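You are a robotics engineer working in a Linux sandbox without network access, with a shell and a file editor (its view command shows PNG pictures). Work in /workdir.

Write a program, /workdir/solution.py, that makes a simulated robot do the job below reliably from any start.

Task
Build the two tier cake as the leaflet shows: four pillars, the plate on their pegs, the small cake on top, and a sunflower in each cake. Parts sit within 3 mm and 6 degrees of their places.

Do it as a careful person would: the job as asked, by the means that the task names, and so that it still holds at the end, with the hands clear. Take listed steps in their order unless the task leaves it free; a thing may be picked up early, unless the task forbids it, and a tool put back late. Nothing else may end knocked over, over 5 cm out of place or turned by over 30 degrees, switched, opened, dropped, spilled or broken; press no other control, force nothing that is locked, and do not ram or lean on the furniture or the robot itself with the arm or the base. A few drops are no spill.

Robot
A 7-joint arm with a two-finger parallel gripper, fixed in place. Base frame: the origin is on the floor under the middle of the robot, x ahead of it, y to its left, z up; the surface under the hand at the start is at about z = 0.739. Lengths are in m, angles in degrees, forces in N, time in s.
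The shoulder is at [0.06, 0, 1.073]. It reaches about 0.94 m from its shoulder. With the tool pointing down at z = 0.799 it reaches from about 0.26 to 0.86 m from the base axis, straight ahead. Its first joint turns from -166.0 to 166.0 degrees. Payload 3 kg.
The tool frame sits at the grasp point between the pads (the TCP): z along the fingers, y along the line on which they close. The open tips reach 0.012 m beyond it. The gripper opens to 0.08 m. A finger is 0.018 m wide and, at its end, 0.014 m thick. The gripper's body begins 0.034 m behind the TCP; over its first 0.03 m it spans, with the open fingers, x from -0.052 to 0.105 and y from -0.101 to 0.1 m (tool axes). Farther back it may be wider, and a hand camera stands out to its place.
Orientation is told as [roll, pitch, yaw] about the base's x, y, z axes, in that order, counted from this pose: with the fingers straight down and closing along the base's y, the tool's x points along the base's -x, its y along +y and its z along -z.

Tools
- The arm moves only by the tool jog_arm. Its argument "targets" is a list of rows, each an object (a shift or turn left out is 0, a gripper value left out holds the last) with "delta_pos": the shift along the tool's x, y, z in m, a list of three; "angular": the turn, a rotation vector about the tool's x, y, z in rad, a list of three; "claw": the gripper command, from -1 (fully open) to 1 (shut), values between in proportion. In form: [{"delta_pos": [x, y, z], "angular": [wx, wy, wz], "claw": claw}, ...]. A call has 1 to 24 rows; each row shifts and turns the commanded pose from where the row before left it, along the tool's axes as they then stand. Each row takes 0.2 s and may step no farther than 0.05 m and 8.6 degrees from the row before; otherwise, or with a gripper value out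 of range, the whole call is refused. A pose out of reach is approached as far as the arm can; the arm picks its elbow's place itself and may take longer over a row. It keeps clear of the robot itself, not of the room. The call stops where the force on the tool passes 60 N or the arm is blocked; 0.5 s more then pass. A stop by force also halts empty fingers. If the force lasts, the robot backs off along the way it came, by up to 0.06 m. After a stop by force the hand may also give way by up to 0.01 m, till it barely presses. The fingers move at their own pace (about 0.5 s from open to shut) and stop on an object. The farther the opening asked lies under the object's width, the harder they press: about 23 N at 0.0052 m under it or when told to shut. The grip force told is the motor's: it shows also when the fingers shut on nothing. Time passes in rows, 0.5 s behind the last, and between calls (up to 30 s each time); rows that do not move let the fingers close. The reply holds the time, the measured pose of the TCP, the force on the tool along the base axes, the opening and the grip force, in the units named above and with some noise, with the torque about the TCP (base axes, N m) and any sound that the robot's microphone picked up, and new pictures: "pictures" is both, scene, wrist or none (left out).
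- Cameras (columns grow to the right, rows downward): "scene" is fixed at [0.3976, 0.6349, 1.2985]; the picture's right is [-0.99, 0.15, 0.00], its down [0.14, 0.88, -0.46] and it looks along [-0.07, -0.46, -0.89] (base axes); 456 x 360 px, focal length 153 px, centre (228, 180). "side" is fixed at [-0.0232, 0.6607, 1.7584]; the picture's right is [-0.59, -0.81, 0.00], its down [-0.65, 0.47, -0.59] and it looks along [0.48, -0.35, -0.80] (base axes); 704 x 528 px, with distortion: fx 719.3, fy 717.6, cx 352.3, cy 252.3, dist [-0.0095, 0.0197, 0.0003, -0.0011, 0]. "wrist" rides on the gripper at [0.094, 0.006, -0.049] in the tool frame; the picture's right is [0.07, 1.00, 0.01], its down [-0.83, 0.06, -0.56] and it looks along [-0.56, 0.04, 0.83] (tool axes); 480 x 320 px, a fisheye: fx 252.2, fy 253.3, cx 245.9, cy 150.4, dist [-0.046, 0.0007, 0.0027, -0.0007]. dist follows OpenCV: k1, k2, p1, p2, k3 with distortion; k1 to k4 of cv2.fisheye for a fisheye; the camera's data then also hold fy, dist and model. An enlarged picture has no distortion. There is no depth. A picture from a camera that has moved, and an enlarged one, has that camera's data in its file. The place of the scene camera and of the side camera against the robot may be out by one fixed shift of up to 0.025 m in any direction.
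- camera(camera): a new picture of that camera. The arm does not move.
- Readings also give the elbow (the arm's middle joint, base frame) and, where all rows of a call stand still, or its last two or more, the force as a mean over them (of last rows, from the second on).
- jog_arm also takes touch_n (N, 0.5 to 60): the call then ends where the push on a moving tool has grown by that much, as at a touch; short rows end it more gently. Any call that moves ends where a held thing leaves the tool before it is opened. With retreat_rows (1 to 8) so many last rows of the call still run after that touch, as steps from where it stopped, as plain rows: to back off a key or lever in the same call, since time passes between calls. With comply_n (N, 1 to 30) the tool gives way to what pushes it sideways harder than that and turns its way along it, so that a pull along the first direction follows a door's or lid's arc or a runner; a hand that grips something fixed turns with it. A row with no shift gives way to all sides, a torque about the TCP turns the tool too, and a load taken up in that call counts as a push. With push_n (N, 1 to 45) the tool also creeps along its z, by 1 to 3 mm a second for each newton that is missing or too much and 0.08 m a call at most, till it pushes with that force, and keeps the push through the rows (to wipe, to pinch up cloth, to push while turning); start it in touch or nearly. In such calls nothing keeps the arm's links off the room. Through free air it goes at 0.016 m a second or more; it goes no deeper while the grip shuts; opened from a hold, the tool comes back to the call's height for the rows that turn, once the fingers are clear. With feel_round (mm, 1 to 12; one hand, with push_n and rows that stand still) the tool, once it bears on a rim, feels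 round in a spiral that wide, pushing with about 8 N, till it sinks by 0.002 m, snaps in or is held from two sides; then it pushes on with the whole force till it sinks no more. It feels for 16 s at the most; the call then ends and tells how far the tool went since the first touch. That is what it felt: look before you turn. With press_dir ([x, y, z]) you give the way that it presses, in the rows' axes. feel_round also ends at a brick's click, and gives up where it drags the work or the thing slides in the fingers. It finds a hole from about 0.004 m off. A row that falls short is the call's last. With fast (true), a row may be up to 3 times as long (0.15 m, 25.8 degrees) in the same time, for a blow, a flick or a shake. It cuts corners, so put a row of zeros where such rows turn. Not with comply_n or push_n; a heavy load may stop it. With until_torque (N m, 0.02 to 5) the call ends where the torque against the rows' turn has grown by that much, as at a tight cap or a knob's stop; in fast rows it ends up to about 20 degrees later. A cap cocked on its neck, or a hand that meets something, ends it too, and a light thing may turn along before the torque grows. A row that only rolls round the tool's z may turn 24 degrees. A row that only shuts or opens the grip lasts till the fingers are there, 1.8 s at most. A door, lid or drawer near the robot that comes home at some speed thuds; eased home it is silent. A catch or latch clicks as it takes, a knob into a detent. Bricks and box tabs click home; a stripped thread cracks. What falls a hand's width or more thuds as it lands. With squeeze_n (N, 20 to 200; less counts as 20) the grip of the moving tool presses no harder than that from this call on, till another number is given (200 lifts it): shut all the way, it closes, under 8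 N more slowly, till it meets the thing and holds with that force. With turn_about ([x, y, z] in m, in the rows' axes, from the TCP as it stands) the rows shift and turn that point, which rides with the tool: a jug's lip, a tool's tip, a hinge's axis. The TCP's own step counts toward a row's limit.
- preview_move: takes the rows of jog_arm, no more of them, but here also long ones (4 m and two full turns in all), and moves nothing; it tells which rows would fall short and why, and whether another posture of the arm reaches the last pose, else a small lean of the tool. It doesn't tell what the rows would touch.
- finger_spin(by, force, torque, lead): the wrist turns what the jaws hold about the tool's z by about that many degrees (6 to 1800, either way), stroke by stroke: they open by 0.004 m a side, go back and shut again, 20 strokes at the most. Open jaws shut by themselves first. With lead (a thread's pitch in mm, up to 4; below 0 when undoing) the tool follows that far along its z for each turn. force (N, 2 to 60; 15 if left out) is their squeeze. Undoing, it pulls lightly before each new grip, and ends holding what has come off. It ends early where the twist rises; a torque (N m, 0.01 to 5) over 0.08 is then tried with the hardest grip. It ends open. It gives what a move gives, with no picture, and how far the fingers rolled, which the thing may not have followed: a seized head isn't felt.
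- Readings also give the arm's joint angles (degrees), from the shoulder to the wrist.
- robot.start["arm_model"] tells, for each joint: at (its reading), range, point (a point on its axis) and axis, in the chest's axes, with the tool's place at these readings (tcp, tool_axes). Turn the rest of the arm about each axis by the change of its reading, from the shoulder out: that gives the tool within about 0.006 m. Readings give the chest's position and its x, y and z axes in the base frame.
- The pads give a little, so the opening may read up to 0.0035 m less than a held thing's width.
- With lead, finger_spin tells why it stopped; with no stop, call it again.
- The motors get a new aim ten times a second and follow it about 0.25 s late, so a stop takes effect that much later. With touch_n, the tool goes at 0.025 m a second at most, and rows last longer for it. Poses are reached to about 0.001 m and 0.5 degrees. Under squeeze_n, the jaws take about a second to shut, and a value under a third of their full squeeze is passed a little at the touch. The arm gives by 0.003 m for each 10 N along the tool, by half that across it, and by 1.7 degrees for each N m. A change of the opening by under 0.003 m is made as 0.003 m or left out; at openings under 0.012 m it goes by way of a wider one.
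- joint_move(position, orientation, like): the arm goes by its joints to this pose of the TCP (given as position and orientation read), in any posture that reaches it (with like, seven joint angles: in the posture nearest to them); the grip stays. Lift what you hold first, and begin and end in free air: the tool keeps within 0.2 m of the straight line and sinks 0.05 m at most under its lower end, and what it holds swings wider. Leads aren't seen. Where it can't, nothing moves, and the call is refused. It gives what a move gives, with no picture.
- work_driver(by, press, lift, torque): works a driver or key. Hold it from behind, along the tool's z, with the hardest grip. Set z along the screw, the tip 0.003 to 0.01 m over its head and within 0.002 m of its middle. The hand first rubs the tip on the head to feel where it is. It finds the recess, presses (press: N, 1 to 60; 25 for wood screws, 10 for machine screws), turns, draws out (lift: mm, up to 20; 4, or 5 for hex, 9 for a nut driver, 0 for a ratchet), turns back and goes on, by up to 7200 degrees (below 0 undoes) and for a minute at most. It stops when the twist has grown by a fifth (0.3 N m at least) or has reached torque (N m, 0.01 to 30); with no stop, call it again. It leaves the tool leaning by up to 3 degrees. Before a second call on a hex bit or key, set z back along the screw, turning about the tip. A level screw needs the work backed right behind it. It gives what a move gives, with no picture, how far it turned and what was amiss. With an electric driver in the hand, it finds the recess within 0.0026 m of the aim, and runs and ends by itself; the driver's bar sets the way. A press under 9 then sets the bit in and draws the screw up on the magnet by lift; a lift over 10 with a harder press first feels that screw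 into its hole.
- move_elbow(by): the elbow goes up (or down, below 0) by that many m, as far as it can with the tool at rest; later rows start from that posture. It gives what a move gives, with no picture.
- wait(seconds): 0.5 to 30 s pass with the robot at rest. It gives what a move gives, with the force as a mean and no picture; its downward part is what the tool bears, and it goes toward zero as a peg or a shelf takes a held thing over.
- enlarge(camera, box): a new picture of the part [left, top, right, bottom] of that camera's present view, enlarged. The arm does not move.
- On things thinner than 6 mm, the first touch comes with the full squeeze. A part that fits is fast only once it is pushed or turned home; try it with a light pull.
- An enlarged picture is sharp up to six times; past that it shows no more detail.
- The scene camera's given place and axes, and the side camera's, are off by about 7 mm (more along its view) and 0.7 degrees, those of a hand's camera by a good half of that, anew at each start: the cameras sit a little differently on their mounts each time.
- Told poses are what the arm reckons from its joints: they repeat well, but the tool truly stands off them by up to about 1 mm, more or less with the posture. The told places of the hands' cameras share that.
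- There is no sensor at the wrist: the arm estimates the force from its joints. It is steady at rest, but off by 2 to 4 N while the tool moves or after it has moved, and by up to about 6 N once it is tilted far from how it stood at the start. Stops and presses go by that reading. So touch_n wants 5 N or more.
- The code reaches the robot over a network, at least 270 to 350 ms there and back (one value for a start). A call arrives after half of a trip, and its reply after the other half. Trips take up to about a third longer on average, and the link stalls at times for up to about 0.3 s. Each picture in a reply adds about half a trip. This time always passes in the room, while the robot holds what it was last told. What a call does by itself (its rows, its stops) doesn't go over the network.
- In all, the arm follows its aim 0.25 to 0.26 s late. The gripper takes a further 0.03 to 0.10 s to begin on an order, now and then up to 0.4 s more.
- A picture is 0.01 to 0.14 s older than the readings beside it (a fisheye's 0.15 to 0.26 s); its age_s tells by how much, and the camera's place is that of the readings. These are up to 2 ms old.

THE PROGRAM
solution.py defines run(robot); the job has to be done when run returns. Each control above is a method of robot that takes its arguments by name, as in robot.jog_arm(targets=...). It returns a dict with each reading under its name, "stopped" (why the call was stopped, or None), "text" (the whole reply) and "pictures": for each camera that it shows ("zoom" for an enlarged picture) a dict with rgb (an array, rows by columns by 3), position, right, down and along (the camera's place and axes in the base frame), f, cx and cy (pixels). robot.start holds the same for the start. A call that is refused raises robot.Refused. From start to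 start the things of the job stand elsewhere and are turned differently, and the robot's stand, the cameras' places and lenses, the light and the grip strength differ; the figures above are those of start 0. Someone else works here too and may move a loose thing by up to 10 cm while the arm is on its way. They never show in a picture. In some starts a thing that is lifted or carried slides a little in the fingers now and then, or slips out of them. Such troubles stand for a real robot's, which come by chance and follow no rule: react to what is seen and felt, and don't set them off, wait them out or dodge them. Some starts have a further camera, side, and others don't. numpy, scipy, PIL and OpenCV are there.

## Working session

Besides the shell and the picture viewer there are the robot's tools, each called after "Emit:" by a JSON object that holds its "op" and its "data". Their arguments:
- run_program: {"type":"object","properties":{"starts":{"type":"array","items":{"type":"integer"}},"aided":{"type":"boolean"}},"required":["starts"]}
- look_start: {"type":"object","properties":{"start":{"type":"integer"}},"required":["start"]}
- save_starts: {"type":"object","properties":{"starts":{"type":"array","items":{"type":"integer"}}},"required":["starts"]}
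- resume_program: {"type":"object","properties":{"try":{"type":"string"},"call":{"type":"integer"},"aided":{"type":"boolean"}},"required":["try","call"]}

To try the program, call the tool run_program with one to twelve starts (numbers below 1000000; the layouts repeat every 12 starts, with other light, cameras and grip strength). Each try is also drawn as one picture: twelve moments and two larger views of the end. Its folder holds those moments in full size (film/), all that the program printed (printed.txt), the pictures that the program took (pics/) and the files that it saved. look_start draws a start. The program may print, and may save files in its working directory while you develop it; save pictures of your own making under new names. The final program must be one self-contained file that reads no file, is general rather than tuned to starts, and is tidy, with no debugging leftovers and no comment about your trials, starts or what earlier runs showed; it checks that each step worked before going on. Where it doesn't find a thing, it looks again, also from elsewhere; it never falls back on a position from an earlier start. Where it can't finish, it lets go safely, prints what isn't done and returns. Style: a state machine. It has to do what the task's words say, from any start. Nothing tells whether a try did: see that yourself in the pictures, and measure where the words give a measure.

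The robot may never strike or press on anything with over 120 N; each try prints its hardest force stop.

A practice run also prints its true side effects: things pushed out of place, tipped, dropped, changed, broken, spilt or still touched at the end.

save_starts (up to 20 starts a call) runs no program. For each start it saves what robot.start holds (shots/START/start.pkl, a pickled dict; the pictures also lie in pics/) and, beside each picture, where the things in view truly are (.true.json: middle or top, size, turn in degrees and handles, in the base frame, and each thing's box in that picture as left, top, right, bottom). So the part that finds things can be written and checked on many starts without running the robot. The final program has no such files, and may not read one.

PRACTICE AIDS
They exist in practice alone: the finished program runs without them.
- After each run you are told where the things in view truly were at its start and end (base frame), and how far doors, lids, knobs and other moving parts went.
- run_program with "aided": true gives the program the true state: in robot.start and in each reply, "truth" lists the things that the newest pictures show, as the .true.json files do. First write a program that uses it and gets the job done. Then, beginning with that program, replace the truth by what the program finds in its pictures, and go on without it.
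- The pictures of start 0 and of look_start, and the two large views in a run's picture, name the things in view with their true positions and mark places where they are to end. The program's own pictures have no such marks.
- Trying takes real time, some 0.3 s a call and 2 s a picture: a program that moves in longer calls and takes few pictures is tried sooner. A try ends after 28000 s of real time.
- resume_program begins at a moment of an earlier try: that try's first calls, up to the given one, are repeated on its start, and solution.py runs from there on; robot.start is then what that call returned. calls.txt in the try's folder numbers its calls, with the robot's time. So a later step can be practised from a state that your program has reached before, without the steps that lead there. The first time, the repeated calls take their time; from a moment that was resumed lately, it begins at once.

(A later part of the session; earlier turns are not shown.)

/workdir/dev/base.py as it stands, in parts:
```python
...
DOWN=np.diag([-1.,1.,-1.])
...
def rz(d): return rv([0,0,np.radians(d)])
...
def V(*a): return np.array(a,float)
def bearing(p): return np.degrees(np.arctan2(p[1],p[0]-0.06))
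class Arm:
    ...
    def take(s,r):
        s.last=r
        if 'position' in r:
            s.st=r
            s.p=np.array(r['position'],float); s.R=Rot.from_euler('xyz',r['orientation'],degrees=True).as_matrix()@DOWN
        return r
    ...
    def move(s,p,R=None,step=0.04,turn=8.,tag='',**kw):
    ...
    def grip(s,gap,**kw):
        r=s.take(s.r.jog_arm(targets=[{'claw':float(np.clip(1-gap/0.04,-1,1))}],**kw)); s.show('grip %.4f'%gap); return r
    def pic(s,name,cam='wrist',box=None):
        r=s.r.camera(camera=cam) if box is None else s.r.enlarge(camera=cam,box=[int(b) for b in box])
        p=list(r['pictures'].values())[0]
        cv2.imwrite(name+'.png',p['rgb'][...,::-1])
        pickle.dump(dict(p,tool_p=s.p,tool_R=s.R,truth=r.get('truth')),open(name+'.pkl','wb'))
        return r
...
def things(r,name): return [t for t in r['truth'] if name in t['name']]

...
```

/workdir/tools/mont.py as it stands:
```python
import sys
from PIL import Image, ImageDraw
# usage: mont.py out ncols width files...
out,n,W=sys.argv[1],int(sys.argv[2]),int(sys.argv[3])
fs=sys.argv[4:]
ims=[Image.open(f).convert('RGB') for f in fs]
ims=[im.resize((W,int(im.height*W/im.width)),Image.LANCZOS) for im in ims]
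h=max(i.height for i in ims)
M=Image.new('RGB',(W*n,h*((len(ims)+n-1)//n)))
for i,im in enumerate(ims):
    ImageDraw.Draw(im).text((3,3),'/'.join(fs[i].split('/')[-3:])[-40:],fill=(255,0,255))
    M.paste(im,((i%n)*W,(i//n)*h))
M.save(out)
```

```bash
cd /workdir; for D in $(ls -d runs/* | tail -1); do grep . $D/printed.txt | cut -c1-170; done;  python3 tools/mont.py /tmp/a.png 6 320 $D/up?.png
```

```text
== tips at 0.04
at 155.0 0 rel [ 0.3  0.5 29.3] F [2.6, 2.8, 1.9] 0.0447 0.1
  ask 0.035 [(0.0367, 0.0), (0.0367, 0.0), (0.0367, 0.2)]
  ask 0.032 [(0.0331, 5.9), (0.033, 5.9), (0.0331, 5.7)]
up 154.0 1 rel [-0.8 -1.  26.9] F [-0.3, 1.0, -0.8] 0.0331 6.2
left 154.0 0 rel [-1.3  0.  45.8] F [0.4, 0.4, -1.7] 0.0451 0.1
== tips at 0.037
   ! stopped in row 6: the force on the tool passed its limit at 60 N (the  [-0.7, -0.4, 2.6]
at 154.0 0 rel [-1.   0.4 29. ] F [0.5, 0.4, 0.5] 0.0451 0.0
   ! stopped in row 1: the held thing left the tool; the commanded pose is  [-1.4, 2.1, 2.2]
  ask 0.034 [(0.0309, 15.3), (0.0396, 1.1), (0.0341, 1.3)]
up 155.0 0 rel [-0.5  0.3 27.6] F [-0.2, 0.3, -1.5] 0.0339 0.9
left 155.0 0 rel [-1.7  0.4 42.3] F [0.1, -0.3, 0.4] 0.0447 0.0
== tips at 0.037
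at 155.0 0 rel [-1.5 -0.1 28.9] F [0.1, -0.4, 3.2] 0.0449 0.1
  ask 0.031 [(0.0331, 10.7), (0.0326, 8.5), (0.0326, 8.8)]
up 155.0 1 rel [-1.6  0.3 27.3] F [0.6, -0.3, -0.8] 0.0326 8.0
left 151.0 0 rel [-1.7 -0.6 45.4] F [0.2, 0.8, 0.0] 0.0445 0.1
== tips at 0.037
   ! stopped in row 6: the force on the tool passed its limit at 60 N (the  [-0.1, 0.3, 1.1]
at 151.0 0 rel [-2.6 -1.  28.6] F [0.5, 0.4, 0.4] 0.0446 0.0
  ask 0 [(0.0298, 14.2), (0.0272, 17.5), (0.027, 17.0)]
up 160.0 2 rel [-1.  -2.  28.2] F [-1.2, 4.4, -2.7] 0.0267 15.9
   ! stopped in row 1: the force on the tool passed its limit at 104 N (the [0.0, 2.0, 1.3]
left 161.0 2 rel [-0.  -1.  27.9] F [0.2, -0.1, -0.9] 0.029 9.6
== tips at 0.034
at 166.0 1 rel [ 0.  -0.1 28.8] F [-0.1, 0.2, 3.0] 0.045 0.8
  ask 0.032 [(0.0335, 9.2), (0.0341, 7.9), (0.0343, 8.0)]
up 165.0 2 rel [-0.6  0.3 27.3] F [1.5, 0.7, -1.0] 0.0329 4.3
   ! stopped in row 4: the force on the tool passed its limit at 60 N (the  [0.6, 0.2, -1.0]
left 165.0 0 rel [-1.5  0.9 40.7] F [0.5, 1.1, -1.6] 0.0447 0.1
== tips at 0.043
at 165.0 0 rel [-1.2  1.5 30.6] F [1.2, 1.9, -0.1] 0.0447 0.0
  ask 0.031 [(0.0317, 1.7), (0.0319, 2.2), (0.0319, 2.5)]
up 163.0 0 rel [-1.1  0.3 30.5] F [1.1, 0.7, -0.9] 0.0319 2.8
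left 163.0 0 rel [-1.1  0.3 50.6] F [0.5, 1.6, -0.9] 0.0449 0.1
```

View /tmp/a.png

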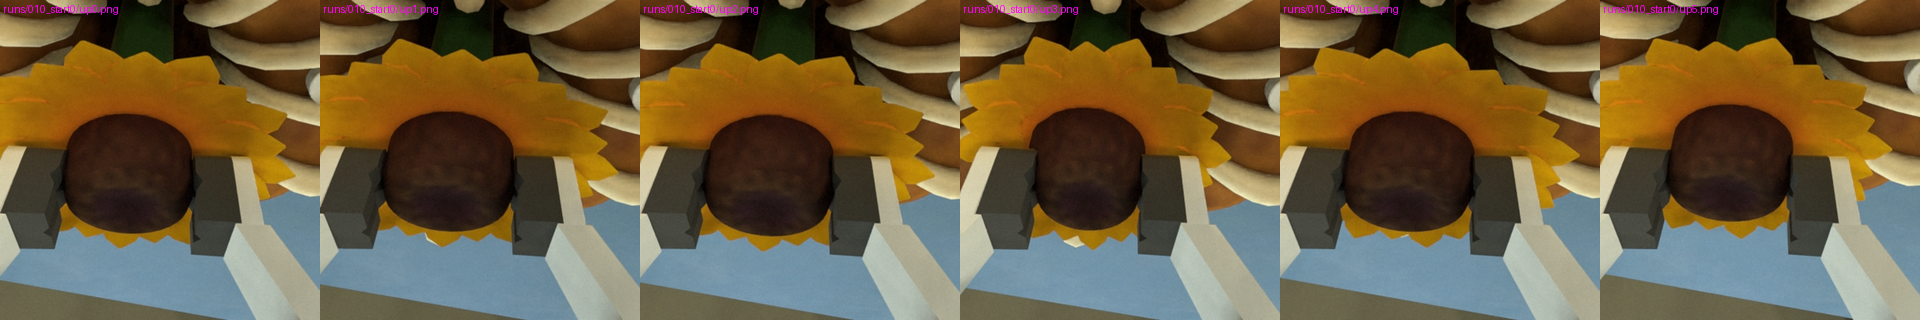

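```bash
cd /workdir && cat > dev/e8.py <<'E'
def main(robot):
    a=Arm(robot); T=robot.start
    a.show=lambda tag:(print('   !',a.st['stopped'][:70],a.st['wrist_force']) if a.st['stopped'] else None)
    def tr(tag):
        r=robot.camera(camera='wrist'); t=things(r,'red velvet')[0]; s=a.st
        if tag: print('  ',tag,t['yaw'],t['tilt'],'rel',np.round(a.R.T@(np.array(t['centre'])-a.p)*1e3,1),'Fz',s['wrist_force'][2],s['finger_gap'],s['gripper_force'])
        return t
    def gs(g,**kw):
        a.grip(g,**kw); o=[(a.st['finger_gap'],a.st['gripper_force'])]
        for i in range(1): a.take(robot.wait(seconds=1)); o.append((a.st['finger_gap'],a.st['gripper_force']))
        print('  ask',round(g,4),o)
    t=things(T,'red velvet')[0]; c0=np.array(t['centre']); top=t['foot_top_z'][1]; S=t['size'][0]/.145
    R=rz(bearing(c0))@DOWN; y=R[:,1]
    a.move(V(*a.cp[:2],1.05),rz(bearing(a.cp))@DOWN); a.move(V(c0[0],c0[1],1.0),R)
    for depth,ask in ((.020,.045),(.020,.043),(.024,.0465),(.024,.045),(.027,.0465),(.024,.0435),(.027,.045)):
        print('== depth',depth,'ask',ask)
        a.grip(0.056*S)
        t=tr(''); c=np.array(t['centre'])
        p=V(c[0],c[1],top-depth*S)+y*0.035*S
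        a.move(p+V(0,0,.04),R); a.move(p,R,touch_n=6,step=.003)
        gs(ask*S,squeeze_n=20); tr('shut')
        a.move(a.cp+V(0,0,.012),step=0.002); a.take(robot.wait(seconds=8)); t=tr('lifted')
        a.move(a.cp-V(0,0,max(0,t['centre'][2]-c0[2]-.001)),step=0.001)
        a.grip(0.056*S)
        a.move(a.cp+V(0,0,.05),step=0.005); t=tr('')
        if t['centre'][2]>c0[2]+.01: print('STUCK'); return
E
cat dev/base.py dev/e8.py > solution.py
```

```text
(no output)
```

Emit:
{"op": "run_program", "data": {"starts": [0,9], "aided": true}}

```text
start 0: the program ran to its end; ended at 33 s after 16 calls; force stops 0; side effects: tc upper is still touched; picture: runs/011_start0/film.png
truly, at the start (base frame, m): large lemon ring cake middle [0.454, 0.202, 0.789], turned -96.0 degrees; white cake pillar middle [0.306, 0.417, 0.796], turned 109.0 degrees; white cake pillar middle [0.358, 0.433, 0.796], turned -37.0 degrees; white cake pillar middle [0.41, 0.448, 0.796], turned -4.0 degrees; white cake pillar middle [0.462, 0.464, 0.796], turned 155.0 degrees; sunflower pick middle [0.585, 0.542, 0.766], turned 171.0 degrees; white separator plate middle [0.575, -0.087, 0.759], turned -82.0 degrees; red velvet top tier middle [0.386, -0.138, 0.797], turned 104.0 degrees; sunflower pick middle [0.571, 0.72, 0.766], turned -130.0 degrees; round riser middle [0.375, -0.129, 0.754], turned -88.0 degrees; leaflet middle [0.788, -0.047, 0.864], turned -86.0 degrees
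truly, at the end (base frame, m): large lemon ring cake middle [0.454, 0.202, 0.789], turned -96.0 degrees; white cake pillar middle [0.306, 0.417, 0.796], turned 109.0 degrees; white cake pillar middle [0.358, 0.433, 0.796], turned -37.0 degrees; white cake pillar middle [0.41, 0.448, 0.796], turned -4.0 degrees; white cake pillar middle [0.462, 0.464, 0.796], turned 155.0 degrees; sunflower pick middle [0.585, 0.542, 0.766], turned 171.0 degrees; white separator plate middle [0.575, -0.087, 0.759], turned -82.0 degrees; red velvet top tier middle [0.384, -0.142, 0.847], turned 103.0 degrees; sunflower pick middle [0.571, 0.72, 0.766], turned -130.0 degrees; round riser middle [0.375, -0.129, 0.754], turned -88.0 degrees; leaflet middle [0.788, -0.047, 0.864], turned -86.0 degrees

start 9: the program ran to its end; ended at 207 s after 100 calls; force stops 0; side effects: the hand isn't clear of tc upper; picture: runs/011_start9/film.png
truly, at the start (base frame, m): large lemon ring cake middle [0.595, 0.141, 0.784], turned -98.0 degrees; white cake pillar middle [0.393, 0.366, 0.79], turned -67.0 degrees; white cake pillar middle [0.443, 0.359, 0.79], turned -132.0 degrees; white cake pillar middle [0.494, 0.352, 0.79], turned 30.0 degrees; white cake pillar middle [0.544, 0.344, 0.79], turned -17.0 degrees; sunflower pick middle [0.376, 0.478, 0.762], turned -104.0 degrees; white separator plate middle [0.636, -0.137, 0.755], turned -81.0 degrees; red velvet top tier middle [0.447, -0.283, 0.794], turned -56.0 degrees; sunflower pick middle [0.695, 0.581, 0.762], turned -8.0 degrees; pillar block middle [0.468, 0.355, 0.756], turned -98.0 degrees
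truly, at the end (base frame, m): large lemon ring cake middle [0.595, 0.141, 0.784], turned -98.0 degrees; white cake pillar middle [0.393, 0.366, 0.79], turned -67.0 degrees; white cake pillar middle [0.443, 0.359, 0.79], turned -132.0 degrees; white cake pillar middle [0.494, 0.352, 0.79], turned 30.0 degrees; white cake pillar middle [0.544, 0.344, 0.79], turned -17.0 degrees; sunflower pick middle [0.376, 0.478, 0.762], turned -104.0 degrees; white separator plate middle [0.636, -0.137, 0.755], turned -81.0 degrees; red velvet top tier middle [0.441, -0.296, 0.794], turned -38.0 degrees; sunflower pick middle [0.695, 0.581, 0.762], turned -8.0 degrees; round riser middle [0.449, -0.263, 0.752], turned -47.0 degrees
```

```bash
cd /workdir; for D in $(ls -d runs/* | tail -2); do grep . $D/printed.txt | cut -c1-150; done
```

```text
== depth 0.02 ask 0.045
  ask 0.0466 [(0.0488, 12.6), (0.0478, 5.3)]
   shut 104.0 0 rel [ -0.4 -36.5   7.7] Fz 5.2 0.0478 5.3
   ! stopped in row 7: the held thing left the tool; the commanded pose is  [-0.2, 0.5, -4.3]
   lifted 102.0 3 rel [  0.6 -37.6   9. ] Fz -0.9 0.0475 2.5
STUCK
== depth 0.02 ask 0.045
  ask 0.0438 [(0.0462, 14.9), (0.0443, 10.0)]
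   shut -56.0 0 rel [ -0.7 -34.6   8. ] Fz 1.9 0.0443 10.0
   lifted -56.0 0 rel [  0.1 -33.8   8.5] Fz -1.5 0.044 8.9
== depth 0.02 ask 0.043
  ask 0.0418 [(0.0464, 15.8), (0.0435, 15.0)]
   shut -56.0 0 rel [ -0.1 -34.6   6.8] Fz 2.2 0.0435 15.0
   lifted -56.0 0 rel [ -0.3 -34.9   7.4] Fz -1.9 0.0432 12.7
== depth 0.024 ask 0.0465
  ask 0.0452 [(0.0473, 15.1), (0.0456, 8.6)]
   shut -55.0 0 rel [ -0.7 -33.6   2.2] Fz 1.4 0.0456 8.6
   ! stopped in row 6: the held thing left the tool; the commanded pose is  [0.1, 0.0, -0.7]
   lifted -55.0 0 rel [ -0.1 -33.7   2.4] Fz -1.4 0.0454 7.1
== depth 0.024 ask 0.045
  ask 0.0438 [(0.047, 15.7), (0.0448, 9.8)]
   shut -51.0 0 rel [ -0.7 -33.6   2.8] Fz 4.1 0.0448 9.8
   lifted -51.0 0 rel [ -0.7 -34.    2.9] Fz -1.2 0.0446 8.7
== depth 0.027 ask 0.0465
  ask 0.0452 [(0.047, 12.7), (0.0456, 8.2)]
   shut -52.0 1 rel [  0.  -34.   -0.6] Fz 2.5 0.0456 8.2
   ! stopped in row 7: the held thing left the tool; the commanded pose is  [1.6, 0.9, -1.8]
   lifted -52.0 2 rel [ -0.4 -33.8  -1.2] Fz -1.7 0.0454 6.4
== depth 0.024 ask 0.0435
  ask 0.0423 [(0.0462, 16.2), (0.0435, 14.1)]
   shut -49.0 0 rel [  0.1 -34.1   3.5] Fz 2.3 0.0435 14.1
   lifted -49.0 1 rel [ -0.7 -34.3   3.3] Fz -3.8 0.0432 12.0
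== depth 0.027 ask 0.045
  ask 0.0438 [(0.0467, 15.0), (0.0448, 10.6)]
   shut -49.0 2 rel [ -0.3 -34.1   0.4] Fz 6.7 0.0448 10.6
   lifted -48.0 2 rel [ -0.8 -35.   -0.3] Fz -3.6 0.047 23.1
```

```bash
cd /workdir && cat > dev/e9.py <<'E'
def main(robot):
    a=Arm(robot); T=robot.start
    b0=bearing(a.p); bc=bearing(things(T,'large')[0]['centre'])
    a.move(V(*a.cp[:2],1.12))
    def at(b): return V(.06,0,1.12)+rz(b)@V(.38,0,0),rz(b)@DOWN
    a.move(*at(b0))
    bs=[b0+25*k for k in range(-8,9) if abs(b0+25*k-bc)<75]
    for b in np.linspace(b0,bs[0],4)[1:]: a.move(*at(b))
    for k,b in enumerate(bs):
        a.move(*at(b)); a.pic(f'sw{k}')
E
cat dev/base.py dev/e9.py > solution.py
```

```text
(no output)
```

Emit:
{"op": "run_program", "data": {"starts": [12,13,14,15,16,17,18,19,20,21,22,23], "aided": true}}

```text
start 12: the program ran to its end; ended at 25 s after 17 calls; force stops 0; side effects: none; picture: runs/012_start12/film.png
truly, at the start (base frame, m): large lemon ring cake middle [0.454, 0.202, 0.789], turned -96.0 degrees; white cake pillar middle [0.306, 0.417, 0.796], turned 109.0 degrees; white cake pillar middle [0.358, 0.433, 0.796], turned -37.0 degrees; white cake pillar middle [0.41, 0.448, 0.796], turned -4.0 degrees; white cake pillar middle [0.462, 0.464, 0.796], turned 155.0 degrees; sunflower pick middle [0.585, 0.542, 0.766], turned 171.0 degrees; white separator plate middle [0.575, -0.087, 0.759], turned -82.0 degrees; red velvet top tier middle [0.386, -0.138, 0.797], turned 104.0 degrees; sunflower pick middle [0.571, 0.72, 0.766], turned -130.0 degrees; pillar block middle [0.384, 0.441, 0.759], turned -73.0 degrees; flower block middle [0.447, 0.612, 0.759], turned -89.0 degrees
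truly, at the end (base frame, m): large lemon ring cake middle [0.454, 0.202, 0.789], turned -96.0 degrees; white cake pillar middle [0.306, 0.417, 0.796], turned 109.0 degrees; white cake pillar middle [0.358, 0.433, 0.796], turned -37.0 degrees; white cake pillar middle [0.41, 0.448, 0.796], turned -4.0 degrees; white cake pillar middle [0.462, 0.464, 0.796], turned 155.0 degrees; sunflower pick middle [0.585, 0.542, 0.766], turned 171.0 degrees; white separator plate middle [0.575, -0.087, 0.759], turned -82.0 degrees; red velvet top tier middle [0.386, -0.138, 0.797], turned 104.0 degrees; sunflower pick middle [0.571, 0.72, 0.766], turned -130.0 degrees

start 13: the program ran to its end; ended at 24 s after 17 calls; force stops 0; side effects: none; picture: runs/012_start13/film.png
truly, at the start (base frame, m): large lemon ring cake middle [0.258, 0.486, 0.792], turned -120.0 degrees; white cake pillar middle [0.016, 0.559, 0.799], turned 161.0 degrees; white cake pillar middle [0.043, 0.603, 0.799], turned -120.0 degrees; white cake pillar middle [0.071, 0.647, 0.799], turned 130.0 degrees; white cake pillar middle [0.098, 0.691, 0.799], turned 61.0 degrees; sunflower pick middle [-0.081, 0.785, 0.771], turned 35.0 degrees; white separator plate middle [0.593, 0.377, 0.764], turned -36.0 degrees; red velvet top tier middle [0.416, 0.163, 0.801], turned 147.0 degrees; sunflower pick middle [0.218, 0.854, 0.771], turned 47.0 degrees; round riser middle [0.425, 0.184, 0.76], turned -22.0 degrees
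truly, at the end (base frame, m): large lemon ring cake middle [0.258, 0.486, 0.792], turned -120.0 degrees; white cake pillar middle [0.016, 0.559, 0.799], turned 161.0 degrees; white cake pillar middle [0.043, 0.603, 0.799], turned -120.0 degrees; white cake pillar middle [0.071, 0.647, 0.799], turned 130.0 degrees; white cake pillar middle [0.098, 0.691, 0.799], turned 61.0 degrees; sunflower pick middle [-0.081, 0.785, 0.771], turned 35.0 degrees; white separator plate middle [0.593, 0.377, 0.764], turned -36.0 degrees; red velvet top tier middle [0.416, 0.163, 0.801], turned 147.0 degrees; sunflower pick middle [0.218, 0.854, 0.771], turned 47.0 degrees

start 14: the program ran to its end; ended at 22 s after 17 calls; force stops 0; side effects: none; picture: runs/012_start14/film.png
truly, at the start (base frame, m): large lemon ring cake middle [0.326, 0.396, 0.785], turned -67.0 degrees; white cake pillar middle [0.163, 0.547, 0.792], turned 34.0 degrees; white cake pillar middle [0.21, 0.573, 0.792], turned -147.0 degrees; white cake pillar middle [0.256, 0.6, 0.792], turned -168.0 degrees; white cake pillar middle [0.303, 0.626, 0.792], turned 162.0 degrees; sunflower pick middle [-0.034, 0.696, 0.762], turned 100.0 degrees; white separator plate middle [0.664, 0.132, 0.755], turned -113.0 degrees; red velvet top tier middle [0.47, 0.007, 0.793], turned -146.0 degrees; sunflower pick middle [0.07, 0.779, 0.762], turned 13.0 degrees; pillar block middle [0.233, 0.587, 0.755], turned -60.0 degrees
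truly, at the end (base frame, m): large lemon ring cake middle [0.326, 0.396, 0.785], turned -67.0 degrees; white cake pillar middle [0.163, 0.547, 0.792], turned 34.0 degrees; white cake pillar middle [0.21, 0.573, 0.792], turned -147.0 degrees; white cake pillar middle [0.256, 0.6, 0.792], turned -168.0 degrees; white cake pillar middle [0.303, 0.626, 0.792], turned 162.0 degrees; sunflower pick middle [-0.034, 0.696, 0.762], turned 100.0 degrees; white separator plate middle [0.664, 0.132, 0.755], turned -113.0 degrees; red velvet top tier middle [0.47, 0.007, 0.793], turned -146.0 degrees; sunflower pick middle [0.07, 0.779, 0.762], turned 13.0 degrees

start 15: the program ran to its end; ended at 26 s after 17 calls; force stops 0; side effects: none; picture: runs/012_start15/film.png
truly, at the start (base frame, m): large lemon ring cake middle [0.509, 0.147, 0.794], turned -76.0 degrees; white cake pillar middle [0.459, 0.395, 0.801], turned 86.0 degrees; white cake pillar middle [0.512, 0.399, 0.801], turned 40.0 degrees; white cake pillar middle [0.564, 0.404, 0.801], turned -35.0 degrees; white cake pillar middle [0.617, 0.408, 0.801], turned -79.0 degrees; sunflower pick middle [0.422, 0.501, 0.772], turned 175.0 degrees; white separator plate middle [0.621, -0.211, 0.765], turned 88.0 degrees; red velvet top tier middle [0.422, -0.186, 0.804], turned 169.0 degrees; sunflower pick middle [0.691, 0.61, 0.772], turned -104.0 degrees; pillar block middle [0.538, 0.401, 0.765], turned -85.0 degrees; flower block middle [0.553, 0.534, 0.765], turned -93.0 degrees
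truly, at the end (base frame, m): large lemon ring cake middle [0.509, 0.147, 0.794], turned -76.0 degrees; white cake pillar middle [0.459, 0.395, 0.801], turned 86.0 degrees; white cake pillar middle [0.512, 0.399, 0.801], turned 40.0 degrees; white cake pillar middle [0.564, 0.404, 0.801], turned -35.0 degrees; white cake pillar middle [0.617, 0.408, 0.801], turned -79.0 degrees; sunflower pick middle [0.422, 0.501, 0.772], turned 175.0 degrees; white separator plate middle [0.621, -0.211, 0.765], turned 88.0 degrees; red velvet top tier middle [0.422, -0.186, 0.804], turned 169.0 degrees; sunflower pick middle [0.691, 0.61, 0.772], turned -104.0 degrees

start 16: the program ran to its end; ended at 26 s after 17 calls; force stops 0; side effects: none; picture: runs/012_start16/film.png
truly, at the start (base frame, m): large lemon ring cake middle [0.342, 0.462, 0.779], turned -9.0 degrees; white cake pillar middle [0.063, 0.554, 0.786], turned -100.0 degrees; white cake pillar middle [0.102, 0.587, 0.786], turned -93.0 degrees; white cake pillar middle [0.142, 0.62, 0.786], turned -42.0 degrees; white cake pillar middle [0.181, 0.653, 0.786], turned 56.0 degrees; sunflower pick middle [-0.078, 0.668, 0.757], turned 119.0 degrees; white separator plate middle [0.629, 0.292, 0.75], turned -54.0 degrees; red velvet top tier middle [0.505, 0.143, 0.788], turned -23.0 degrees; sunflower pick middle [0.095, 0.822, 0.757], turned 95.0 degrees; pillar block middle [0.122, 0.603, 0.751], turned -50.0 degrees
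truly, at the end (base frame, m): large lemon ring cake middle [0.342, 0.462, 0.779], turned -9.0 degrees; white cake pillar middle [0.063, 0.554, 0.786], turned -100.0 degrees; white cake pillar middle [0.102, 0.587, 0.786], turned -93.0 degrees; white cake pillar middle [0.142, 0.62, 0.786], turned -42.0 degrees; white cake pillar middle [0.181, 0.653, 0.786], turned 56.0 degrees; sunflower pick middle [-0.078, 0.668, 0.757], turned 119.0 degrees; white separator plate middle [0.629, 0.292, 0.75], turned -54.0 degrees; red velvet top tier middle [0.505, 0.143, 0.788], turned -23.0 degrees; sunflower pick middle [0.095, 0.822, 0.757], turned 95.0 degrees

start 17: the program ran to its end; ended at 26 s after 17 calls; force stops 0; side effects: none; picture: runs/012_start17/film.png
truly, at the start (base frame, m): large lemon ring cake middle [0.56, 0.161, 0.785], turned -82.0 degrees; white cake pillar middle [0.422, 0.411, 0.792], turned -175.0 degrees; white cake pillar middle [0.47, 0.39, 0.792], turned 141.0 degrees; white cake pillar middle [0.518, 0.369, 0.792], turned -17.0 degrees; white cake pillar middle [0.566, 0.348, 0.792], turned 94.0 degrees; sunflower pick middle [0.484, 0.63, 0.763], turned -163.0 degrees; white separator plate middle [0.608, -0.203, 0.756], turned 174.0 degrees; red velvet top tier middle [0.374, -0.219, 0.795], turned -65.0 degrees; sunflower pick middle [0.686, 0.495, 0.763], turned 14.0 degrees
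truly, at the end (base frame, m): large lemon ring cake middle [0.56, 0.161, 0.785], turned -82.0 degrees; white cake pillar middle [0.422, 0.411, 0.792], turned -175.0 degrees; white cake pillar middle [0.47, 0.39, 0.792], turned 141.0 degrees; white cake pillar middle [0.518, 0.369, 0.792], turned -17.0 degrees; white cake pillar middle [0.566, 0.348, 0.792], turned 94.0 degrees; sunflower pick middle [0.484, 0.63, 0.763], turned -163.0 degrees; white separator plate middle [0.608, -0.203, 0.756], turned 174.0 degrees; red velvet top tier middle [0.374, -0.219, 0.795], turned -65.0 degrees; sunflower pick middle [0.686, 0.495, 0.763], turned 14.0 degrees

start 18: the program ran to its end; ended at 23 s after 17 calls; force stops 0; side effects: none; picture: runs/012_start18/film.png
truly, at the start (base frame, m): large lemon ring cake middle [0.436, 0.236, 0.782], turned -172.0 degrees; white cake pillar middle [0.415, 0.485, 0.789], turned -175.0 degrees; white cake pillar middle [0.467, 0.491, 0.789], turned 3.0 degrees; white cake pillar middle [0.519, 0.497, 0.789], turned 46.0 degrees; white cake pillar middle [0.571, 0.502, 0.789], turned 15.0 degrees; sunflower pick middle [0.4, 0.672, 0.76], turned 160.0 degrees; white separator plate middle [0.549, -0.029, 0.753], turned 33.0 degrees; red velvet top tier middle [0.396, -0.114, 0.792], turned 161.0 degrees; sunflower pick middle [0.595, 0.67, 0.754], turned -124.0 degrees; pillar block middle [0.493, 0.494, 0.753], turned -84.0 degrees
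truly, at the end (base frame, m): large lemon ring cake middle [0.436, 0.236, 0.782], turned -172.0 degrees; white cake pillar middle [0.415, 0.485, 0.789], turned -175.0 degrees; white cake pillar middle [0.467, 0.491, 0.789], turned 3.0 degrees; white cake pillar middle [0.519, 0.497, 0.789], turned 46.0 degrees; white cake pillar middle [0.571, 0.502, 0.789], turned 15.0 degrees; sunflower pick middle [0.4, 0.672, 0.76], turned 160.0 degrees; white separator plate middle [0.549, -0.029, 0.753], turned 33.0 degrees; red velvet top tier middle [0.396, -0.114, 0.792], turned 161.0 degrees; sunflower pick middle [0.595, 0.67, 0.754], turned -124.0 degrees

start 19: the program ran to its end; ended at 24 s after 17 calls; force stops 0; side effects: none; picture: runs/012_start19/film.png
truly, at the start (base frame, m): large lemon ring cake middle [0.566, -0.35, 0.788], turned -128.0 degrees; white cake pillar middle [0.647, -0.092, 0.795], turned -64.0 degrees; white cake pillar middle [0.686, -0.131, 0.795], turned 144.0 degrees; white cake pillar middle [0.725, -0.169, 0.795], turned 120.0 degrees; white cake pillar middle [0.764, -0.208, 0.795], turned 52.0 degrees; sunflower pick middle [0.812, 0.024, 0.765], turned 152.0 degrees; white separator plate middle [0.369, -0.57, 0.758], turned -139.0 degrees; red velvet top tier middle [0.23, -0.453, 0.796], turned -80.0 degrees; sunflower pick middle [0.942, -0.121, 0.765], turned 17.0 degrees; round riser middle [0.208, -0.456, 0.752], turned -100.0 degrees; pillar block middle [0.705, -0.15, 0.758], turned -135.0 degrees
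truly, at the end (base frame, m): large lemon ring cake middle [0.566, -0.35, 0.788], turned -128.0 degrees; white cake pillar middle [0.647, -0.092, 0.795], turned -64.0 degrees; white cake pillar middle [0.686, -0.131, 0.795], turned 144.0 degrees; white cake pillar middle [0.725, -0.169, 0.795], turned 120.0 degrees; white cake pillar middle [0.764, -0.208, 0.795], turned 52.0 degrees; sunflower pick middle [0.812, 0.024, 0.765], turned 152.0 degrees; white separator plate middle [0.369, -0.57, 0.758], turned -139.0 degrees; red velvet top tier middle [0.23, -0.453, 0.796], turned -80.0 degrees; sunflower pick middle [0.942, -0.121, 0.765], turned 17.0 degrees

start 20: the program ran to its end; ended at 23 s after 17 calls; force stops 0; side effects: none; picture: runs/012_start20/film.png
truly, at the start (base frame, m): large lemon ring cake middle [0.514, 0.272, 0.792], turned -135.0 degrees; white cake pillar middle [0.293, 0.404, 0.799], turned -131.0 degrees; white cake pillar middle [0.333, 0.437, 0.799], turned 141.0 degrees; white cake pillar middle [0.372, 0.47, 0.799], turned 125.0 degrees; white cake pillar middle [0.412, 0.503, 0.799], turned 166.0 degrees; sunflower pick middle [0.171, 0.545, 0.775], turned 42.0 degrees; white separator plate middle [0.792, 0.126, 0.764], turned -57.0 degrees; red velvet top tier middle [0.598, 0.046, 0.802], turned 180.0 degrees; sunflower pick middle [0.493, 0.665, 0.771], turned -103.0 degrees; pillar block middle [0.353, 0.453, 0.764], turned -50.0 degrees; flower block middle [0.197, 0.519, 0.764], turned -19.0 degrees
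truly, at the end (base frame, m): large lemon ring cake middle [0.514, 0.272, 0.792], turned -135.0 degrees; white cake pillar middle [0.293, 0.404, 0.799], turned -131.0 degrees; white cake pillar middle [0.333, 0.437, 0.799], turned 141.0 degrees; white cake pillar middle [0.372, 0.47, 0.799], turned 125.0 degrees; white cake pillar middle [0.412, 0.503, 0.799], turned 166.0 degrees; sunflower pick middle [0.171, 0.545, 0.775], turned 42.0 degrees; white separator plate middle [0.792, 0.126, 0.764], turned -57.0 degrees; red velvet top tier middle [0.598, 0.046, 0.802], turned 180.0 degrees; sunflower pick middle [0.493, 0.665, 0.771], turned -103.0 degrees; flower block middle [0.197, 0.519, 0.764], turned -19.0 degrees

start 21: the program ran to its end; ended at 22 s after 17 calls; force stops 0; side effects: none; picture: runs/012_start21/film.png
truly, at the start (base frame, m): large lemon ring cake middle [0.595, 0.14, 0.784], turned -98.0 degrees; white cake pillar middle [0.393, 0.366, 0.79], turned -67.0 degrees; white cake pillar middle [0.443, 0.359, 0.79], turned -132.0 degrees; white cake pillar middle [0.494, 0.351, 0.79], turned 30.0 degrees; white cake pillar middle [0.544, 0.344, 0.79], turned -17.0 degrees; sunflower pick middle [0.376, 0.477, 0.762], turned -104.0 degrees; white separator plate middle [0.636, -0.138, 0.755], turned -81.0 degrees; red velvet top tier middle [0.446, -0.283, 0.794], turned -56.0 degrees; sunflower pick middle [0.695, 0.58, 0.762], turned -8.0 degrees; pillar block middle [0.468, 0.355, 0.756], turned -98.0 degrees; flower block middle [0.571, 0.465, 0.756], turned -80.0 degrees
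truly, at the end (base frame, m): large lemon ring cake middle [0.595, 0.14, 0.784], turned -98.0 degrees; white cake pillar middle [0.393, 0.366, 0.79], turned -67.0 degrees; white cake pillar middle [0.443, 0.359, 0.79], turned -132.0 degrees; white cake pillar middle [0.494, 0.351, 0.79], turned 30.0 degrees; white cake pillar middle [0.544, 0.344, 0.79], turned -17.0 degrees; sunflower pick middle [0.376, 0.477, 0.762], turned -104.0 degrees; white separator plate middle [0.636, -0.138, 0.755], turned -81.0 degrees; red velvet top tier middle [0.446, -0.283, 0.794], turned -56.0 degrees; sunflower pick middle [0.695, 0.58, 0.762], turned -8.0 degrees

start 22: the program ran to its end; ended at 22 s after 17 calls; force stops 0; side effects: none; picture: runs/012_start22/film.png
truly, at the start (base frame, m): large lemon ring cake middle [0.577, 0.217, 0.786], turned -110.0 degrees; white cake pillar middle [0.467, 0.437, 0.793], turned 42.0 degrees; white cake pillar middle [0.52, 0.439, 0.793], turned 103.0 degrees; white cake pillar middle [0.574, 0.441, 0.793], turned 85.0 degrees; white cake pillar middle [0.627, 0.443, 0.793], turned -151.0 degrees; sunflower pick middle [0.481, 0.674, 0.764], turned 177.0 degrees; white separator plate middle [0.608, -0.086, 0.757], turned 100.0 degrees; red velvet top tier middle [0.42, -0.135, 0.794], turned 103.0 degrees; sunflower pick middle [0.693, 0.633, 0.764], turned 162.0 degrees; pillar block middle [0.547, 0.44, 0.757], turned -88.0 degrees; flower block middle [0.52, 0.571, 0.757], turned -59.0 degrees
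truly, at the end (base frame, m): large lemon ring cake middle [0.577, 0.217, 0.786], turned -110.0 degrees; white cake pillar middle [0.467, 0.437, 0.793], turned 42.0 degrees; white cake pillar middle [0.52, 0.439, 0.793], turned 103.0 degrees; white cake pillar middle [0.574, 0.441, 0.793], turned 85.0 degrees; white cake pillar middle [0.627, 0.443, 0.793], turned -151.0 degrees; sunflower pick middle [0.481, 0.674, 0.764], turned 177.0 degrees; white separator plate middle [0.608, -0.086, 0.757], turned 100.0 degrees; red velvet top tier middle [0.42, -0.135, 0.794], turned 103.0 degrees; sunflower pick middle [0.693, 0.633, 0.764], turned 162.0 degrees

start 23: the program ran to its end; ended at 23 s after 17 calls; force stops 0; side effects: none; picture: runs/012_start23/film.png
truly, at the start (base frame, m): large lemon ring cake middle [0.525, 0.382, 0.791], turned 50.0 degrees; white cake pillar middle [0.334, 0.538, 0.798], turned -14.0 degrees; white cake pillar middle [0.372, 0.577, 0.798], turned 149.0 degrees; white cake pillar middle [0.41, 0.616, 0.798], turned 171.0 degrees; white cake pillar middle [0.448, 0.655, 0.798], turned -81.0 degrees; sunflower pick middle [0.19, 0.596, 0.773], turned 93.0 degrees; white separator plate middle [0.808, 0.196, 0.761], turned -56.0 degrees; red velvet top tier middle [0.682, 0.059, 0.799], turned -51.0 degrees; sunflower pick middle [0.363, 0.776, 0.768], turned 156.0 degrees; pillar block middle [0.391, 0.597, 0.761], turned -44.0 degrees; flower block middle [0.226, 0.589, 0.761], turned -30.0 degrees
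truly, at the end (base frame, m): large lemon ring cake middle [0.525, 0.382, 0.791], turned 50.0 degrees; white cake pillar middle [0.334, 0.538, 0.798], turned -14.0 degrees; white cake pillar middle [0.372, 0.577, 0.798], turned 149.0 degrees; white cake pillar middle [0.41, 0.616, 0.798], turned 171.0 degrees; white cake pillar middle [0.448, 0.655, 0.798], turned -81.0 degrees; sunflower pick middle [0.19, 0.596, 0.773], turned 93.0 degrees; white separator plate middle [0.808, 0.196, 0.761], turned -56.0 degrees; red velvet top tier middle [0.682, 0.059, 0.799], turned -51.0 degrees; sunflower pick middle [0.363, 0.776, 0.768], turned 156.0 degrees
```

```bash
cd /workdir; python3 tools/mont.py /tmp/a.png 6 330 $(for s in $(seq 12 23); do echo runs/012_start$s/sw1.png runs/012_start$s/sw4.png; done)
```

```text
(no output)
```

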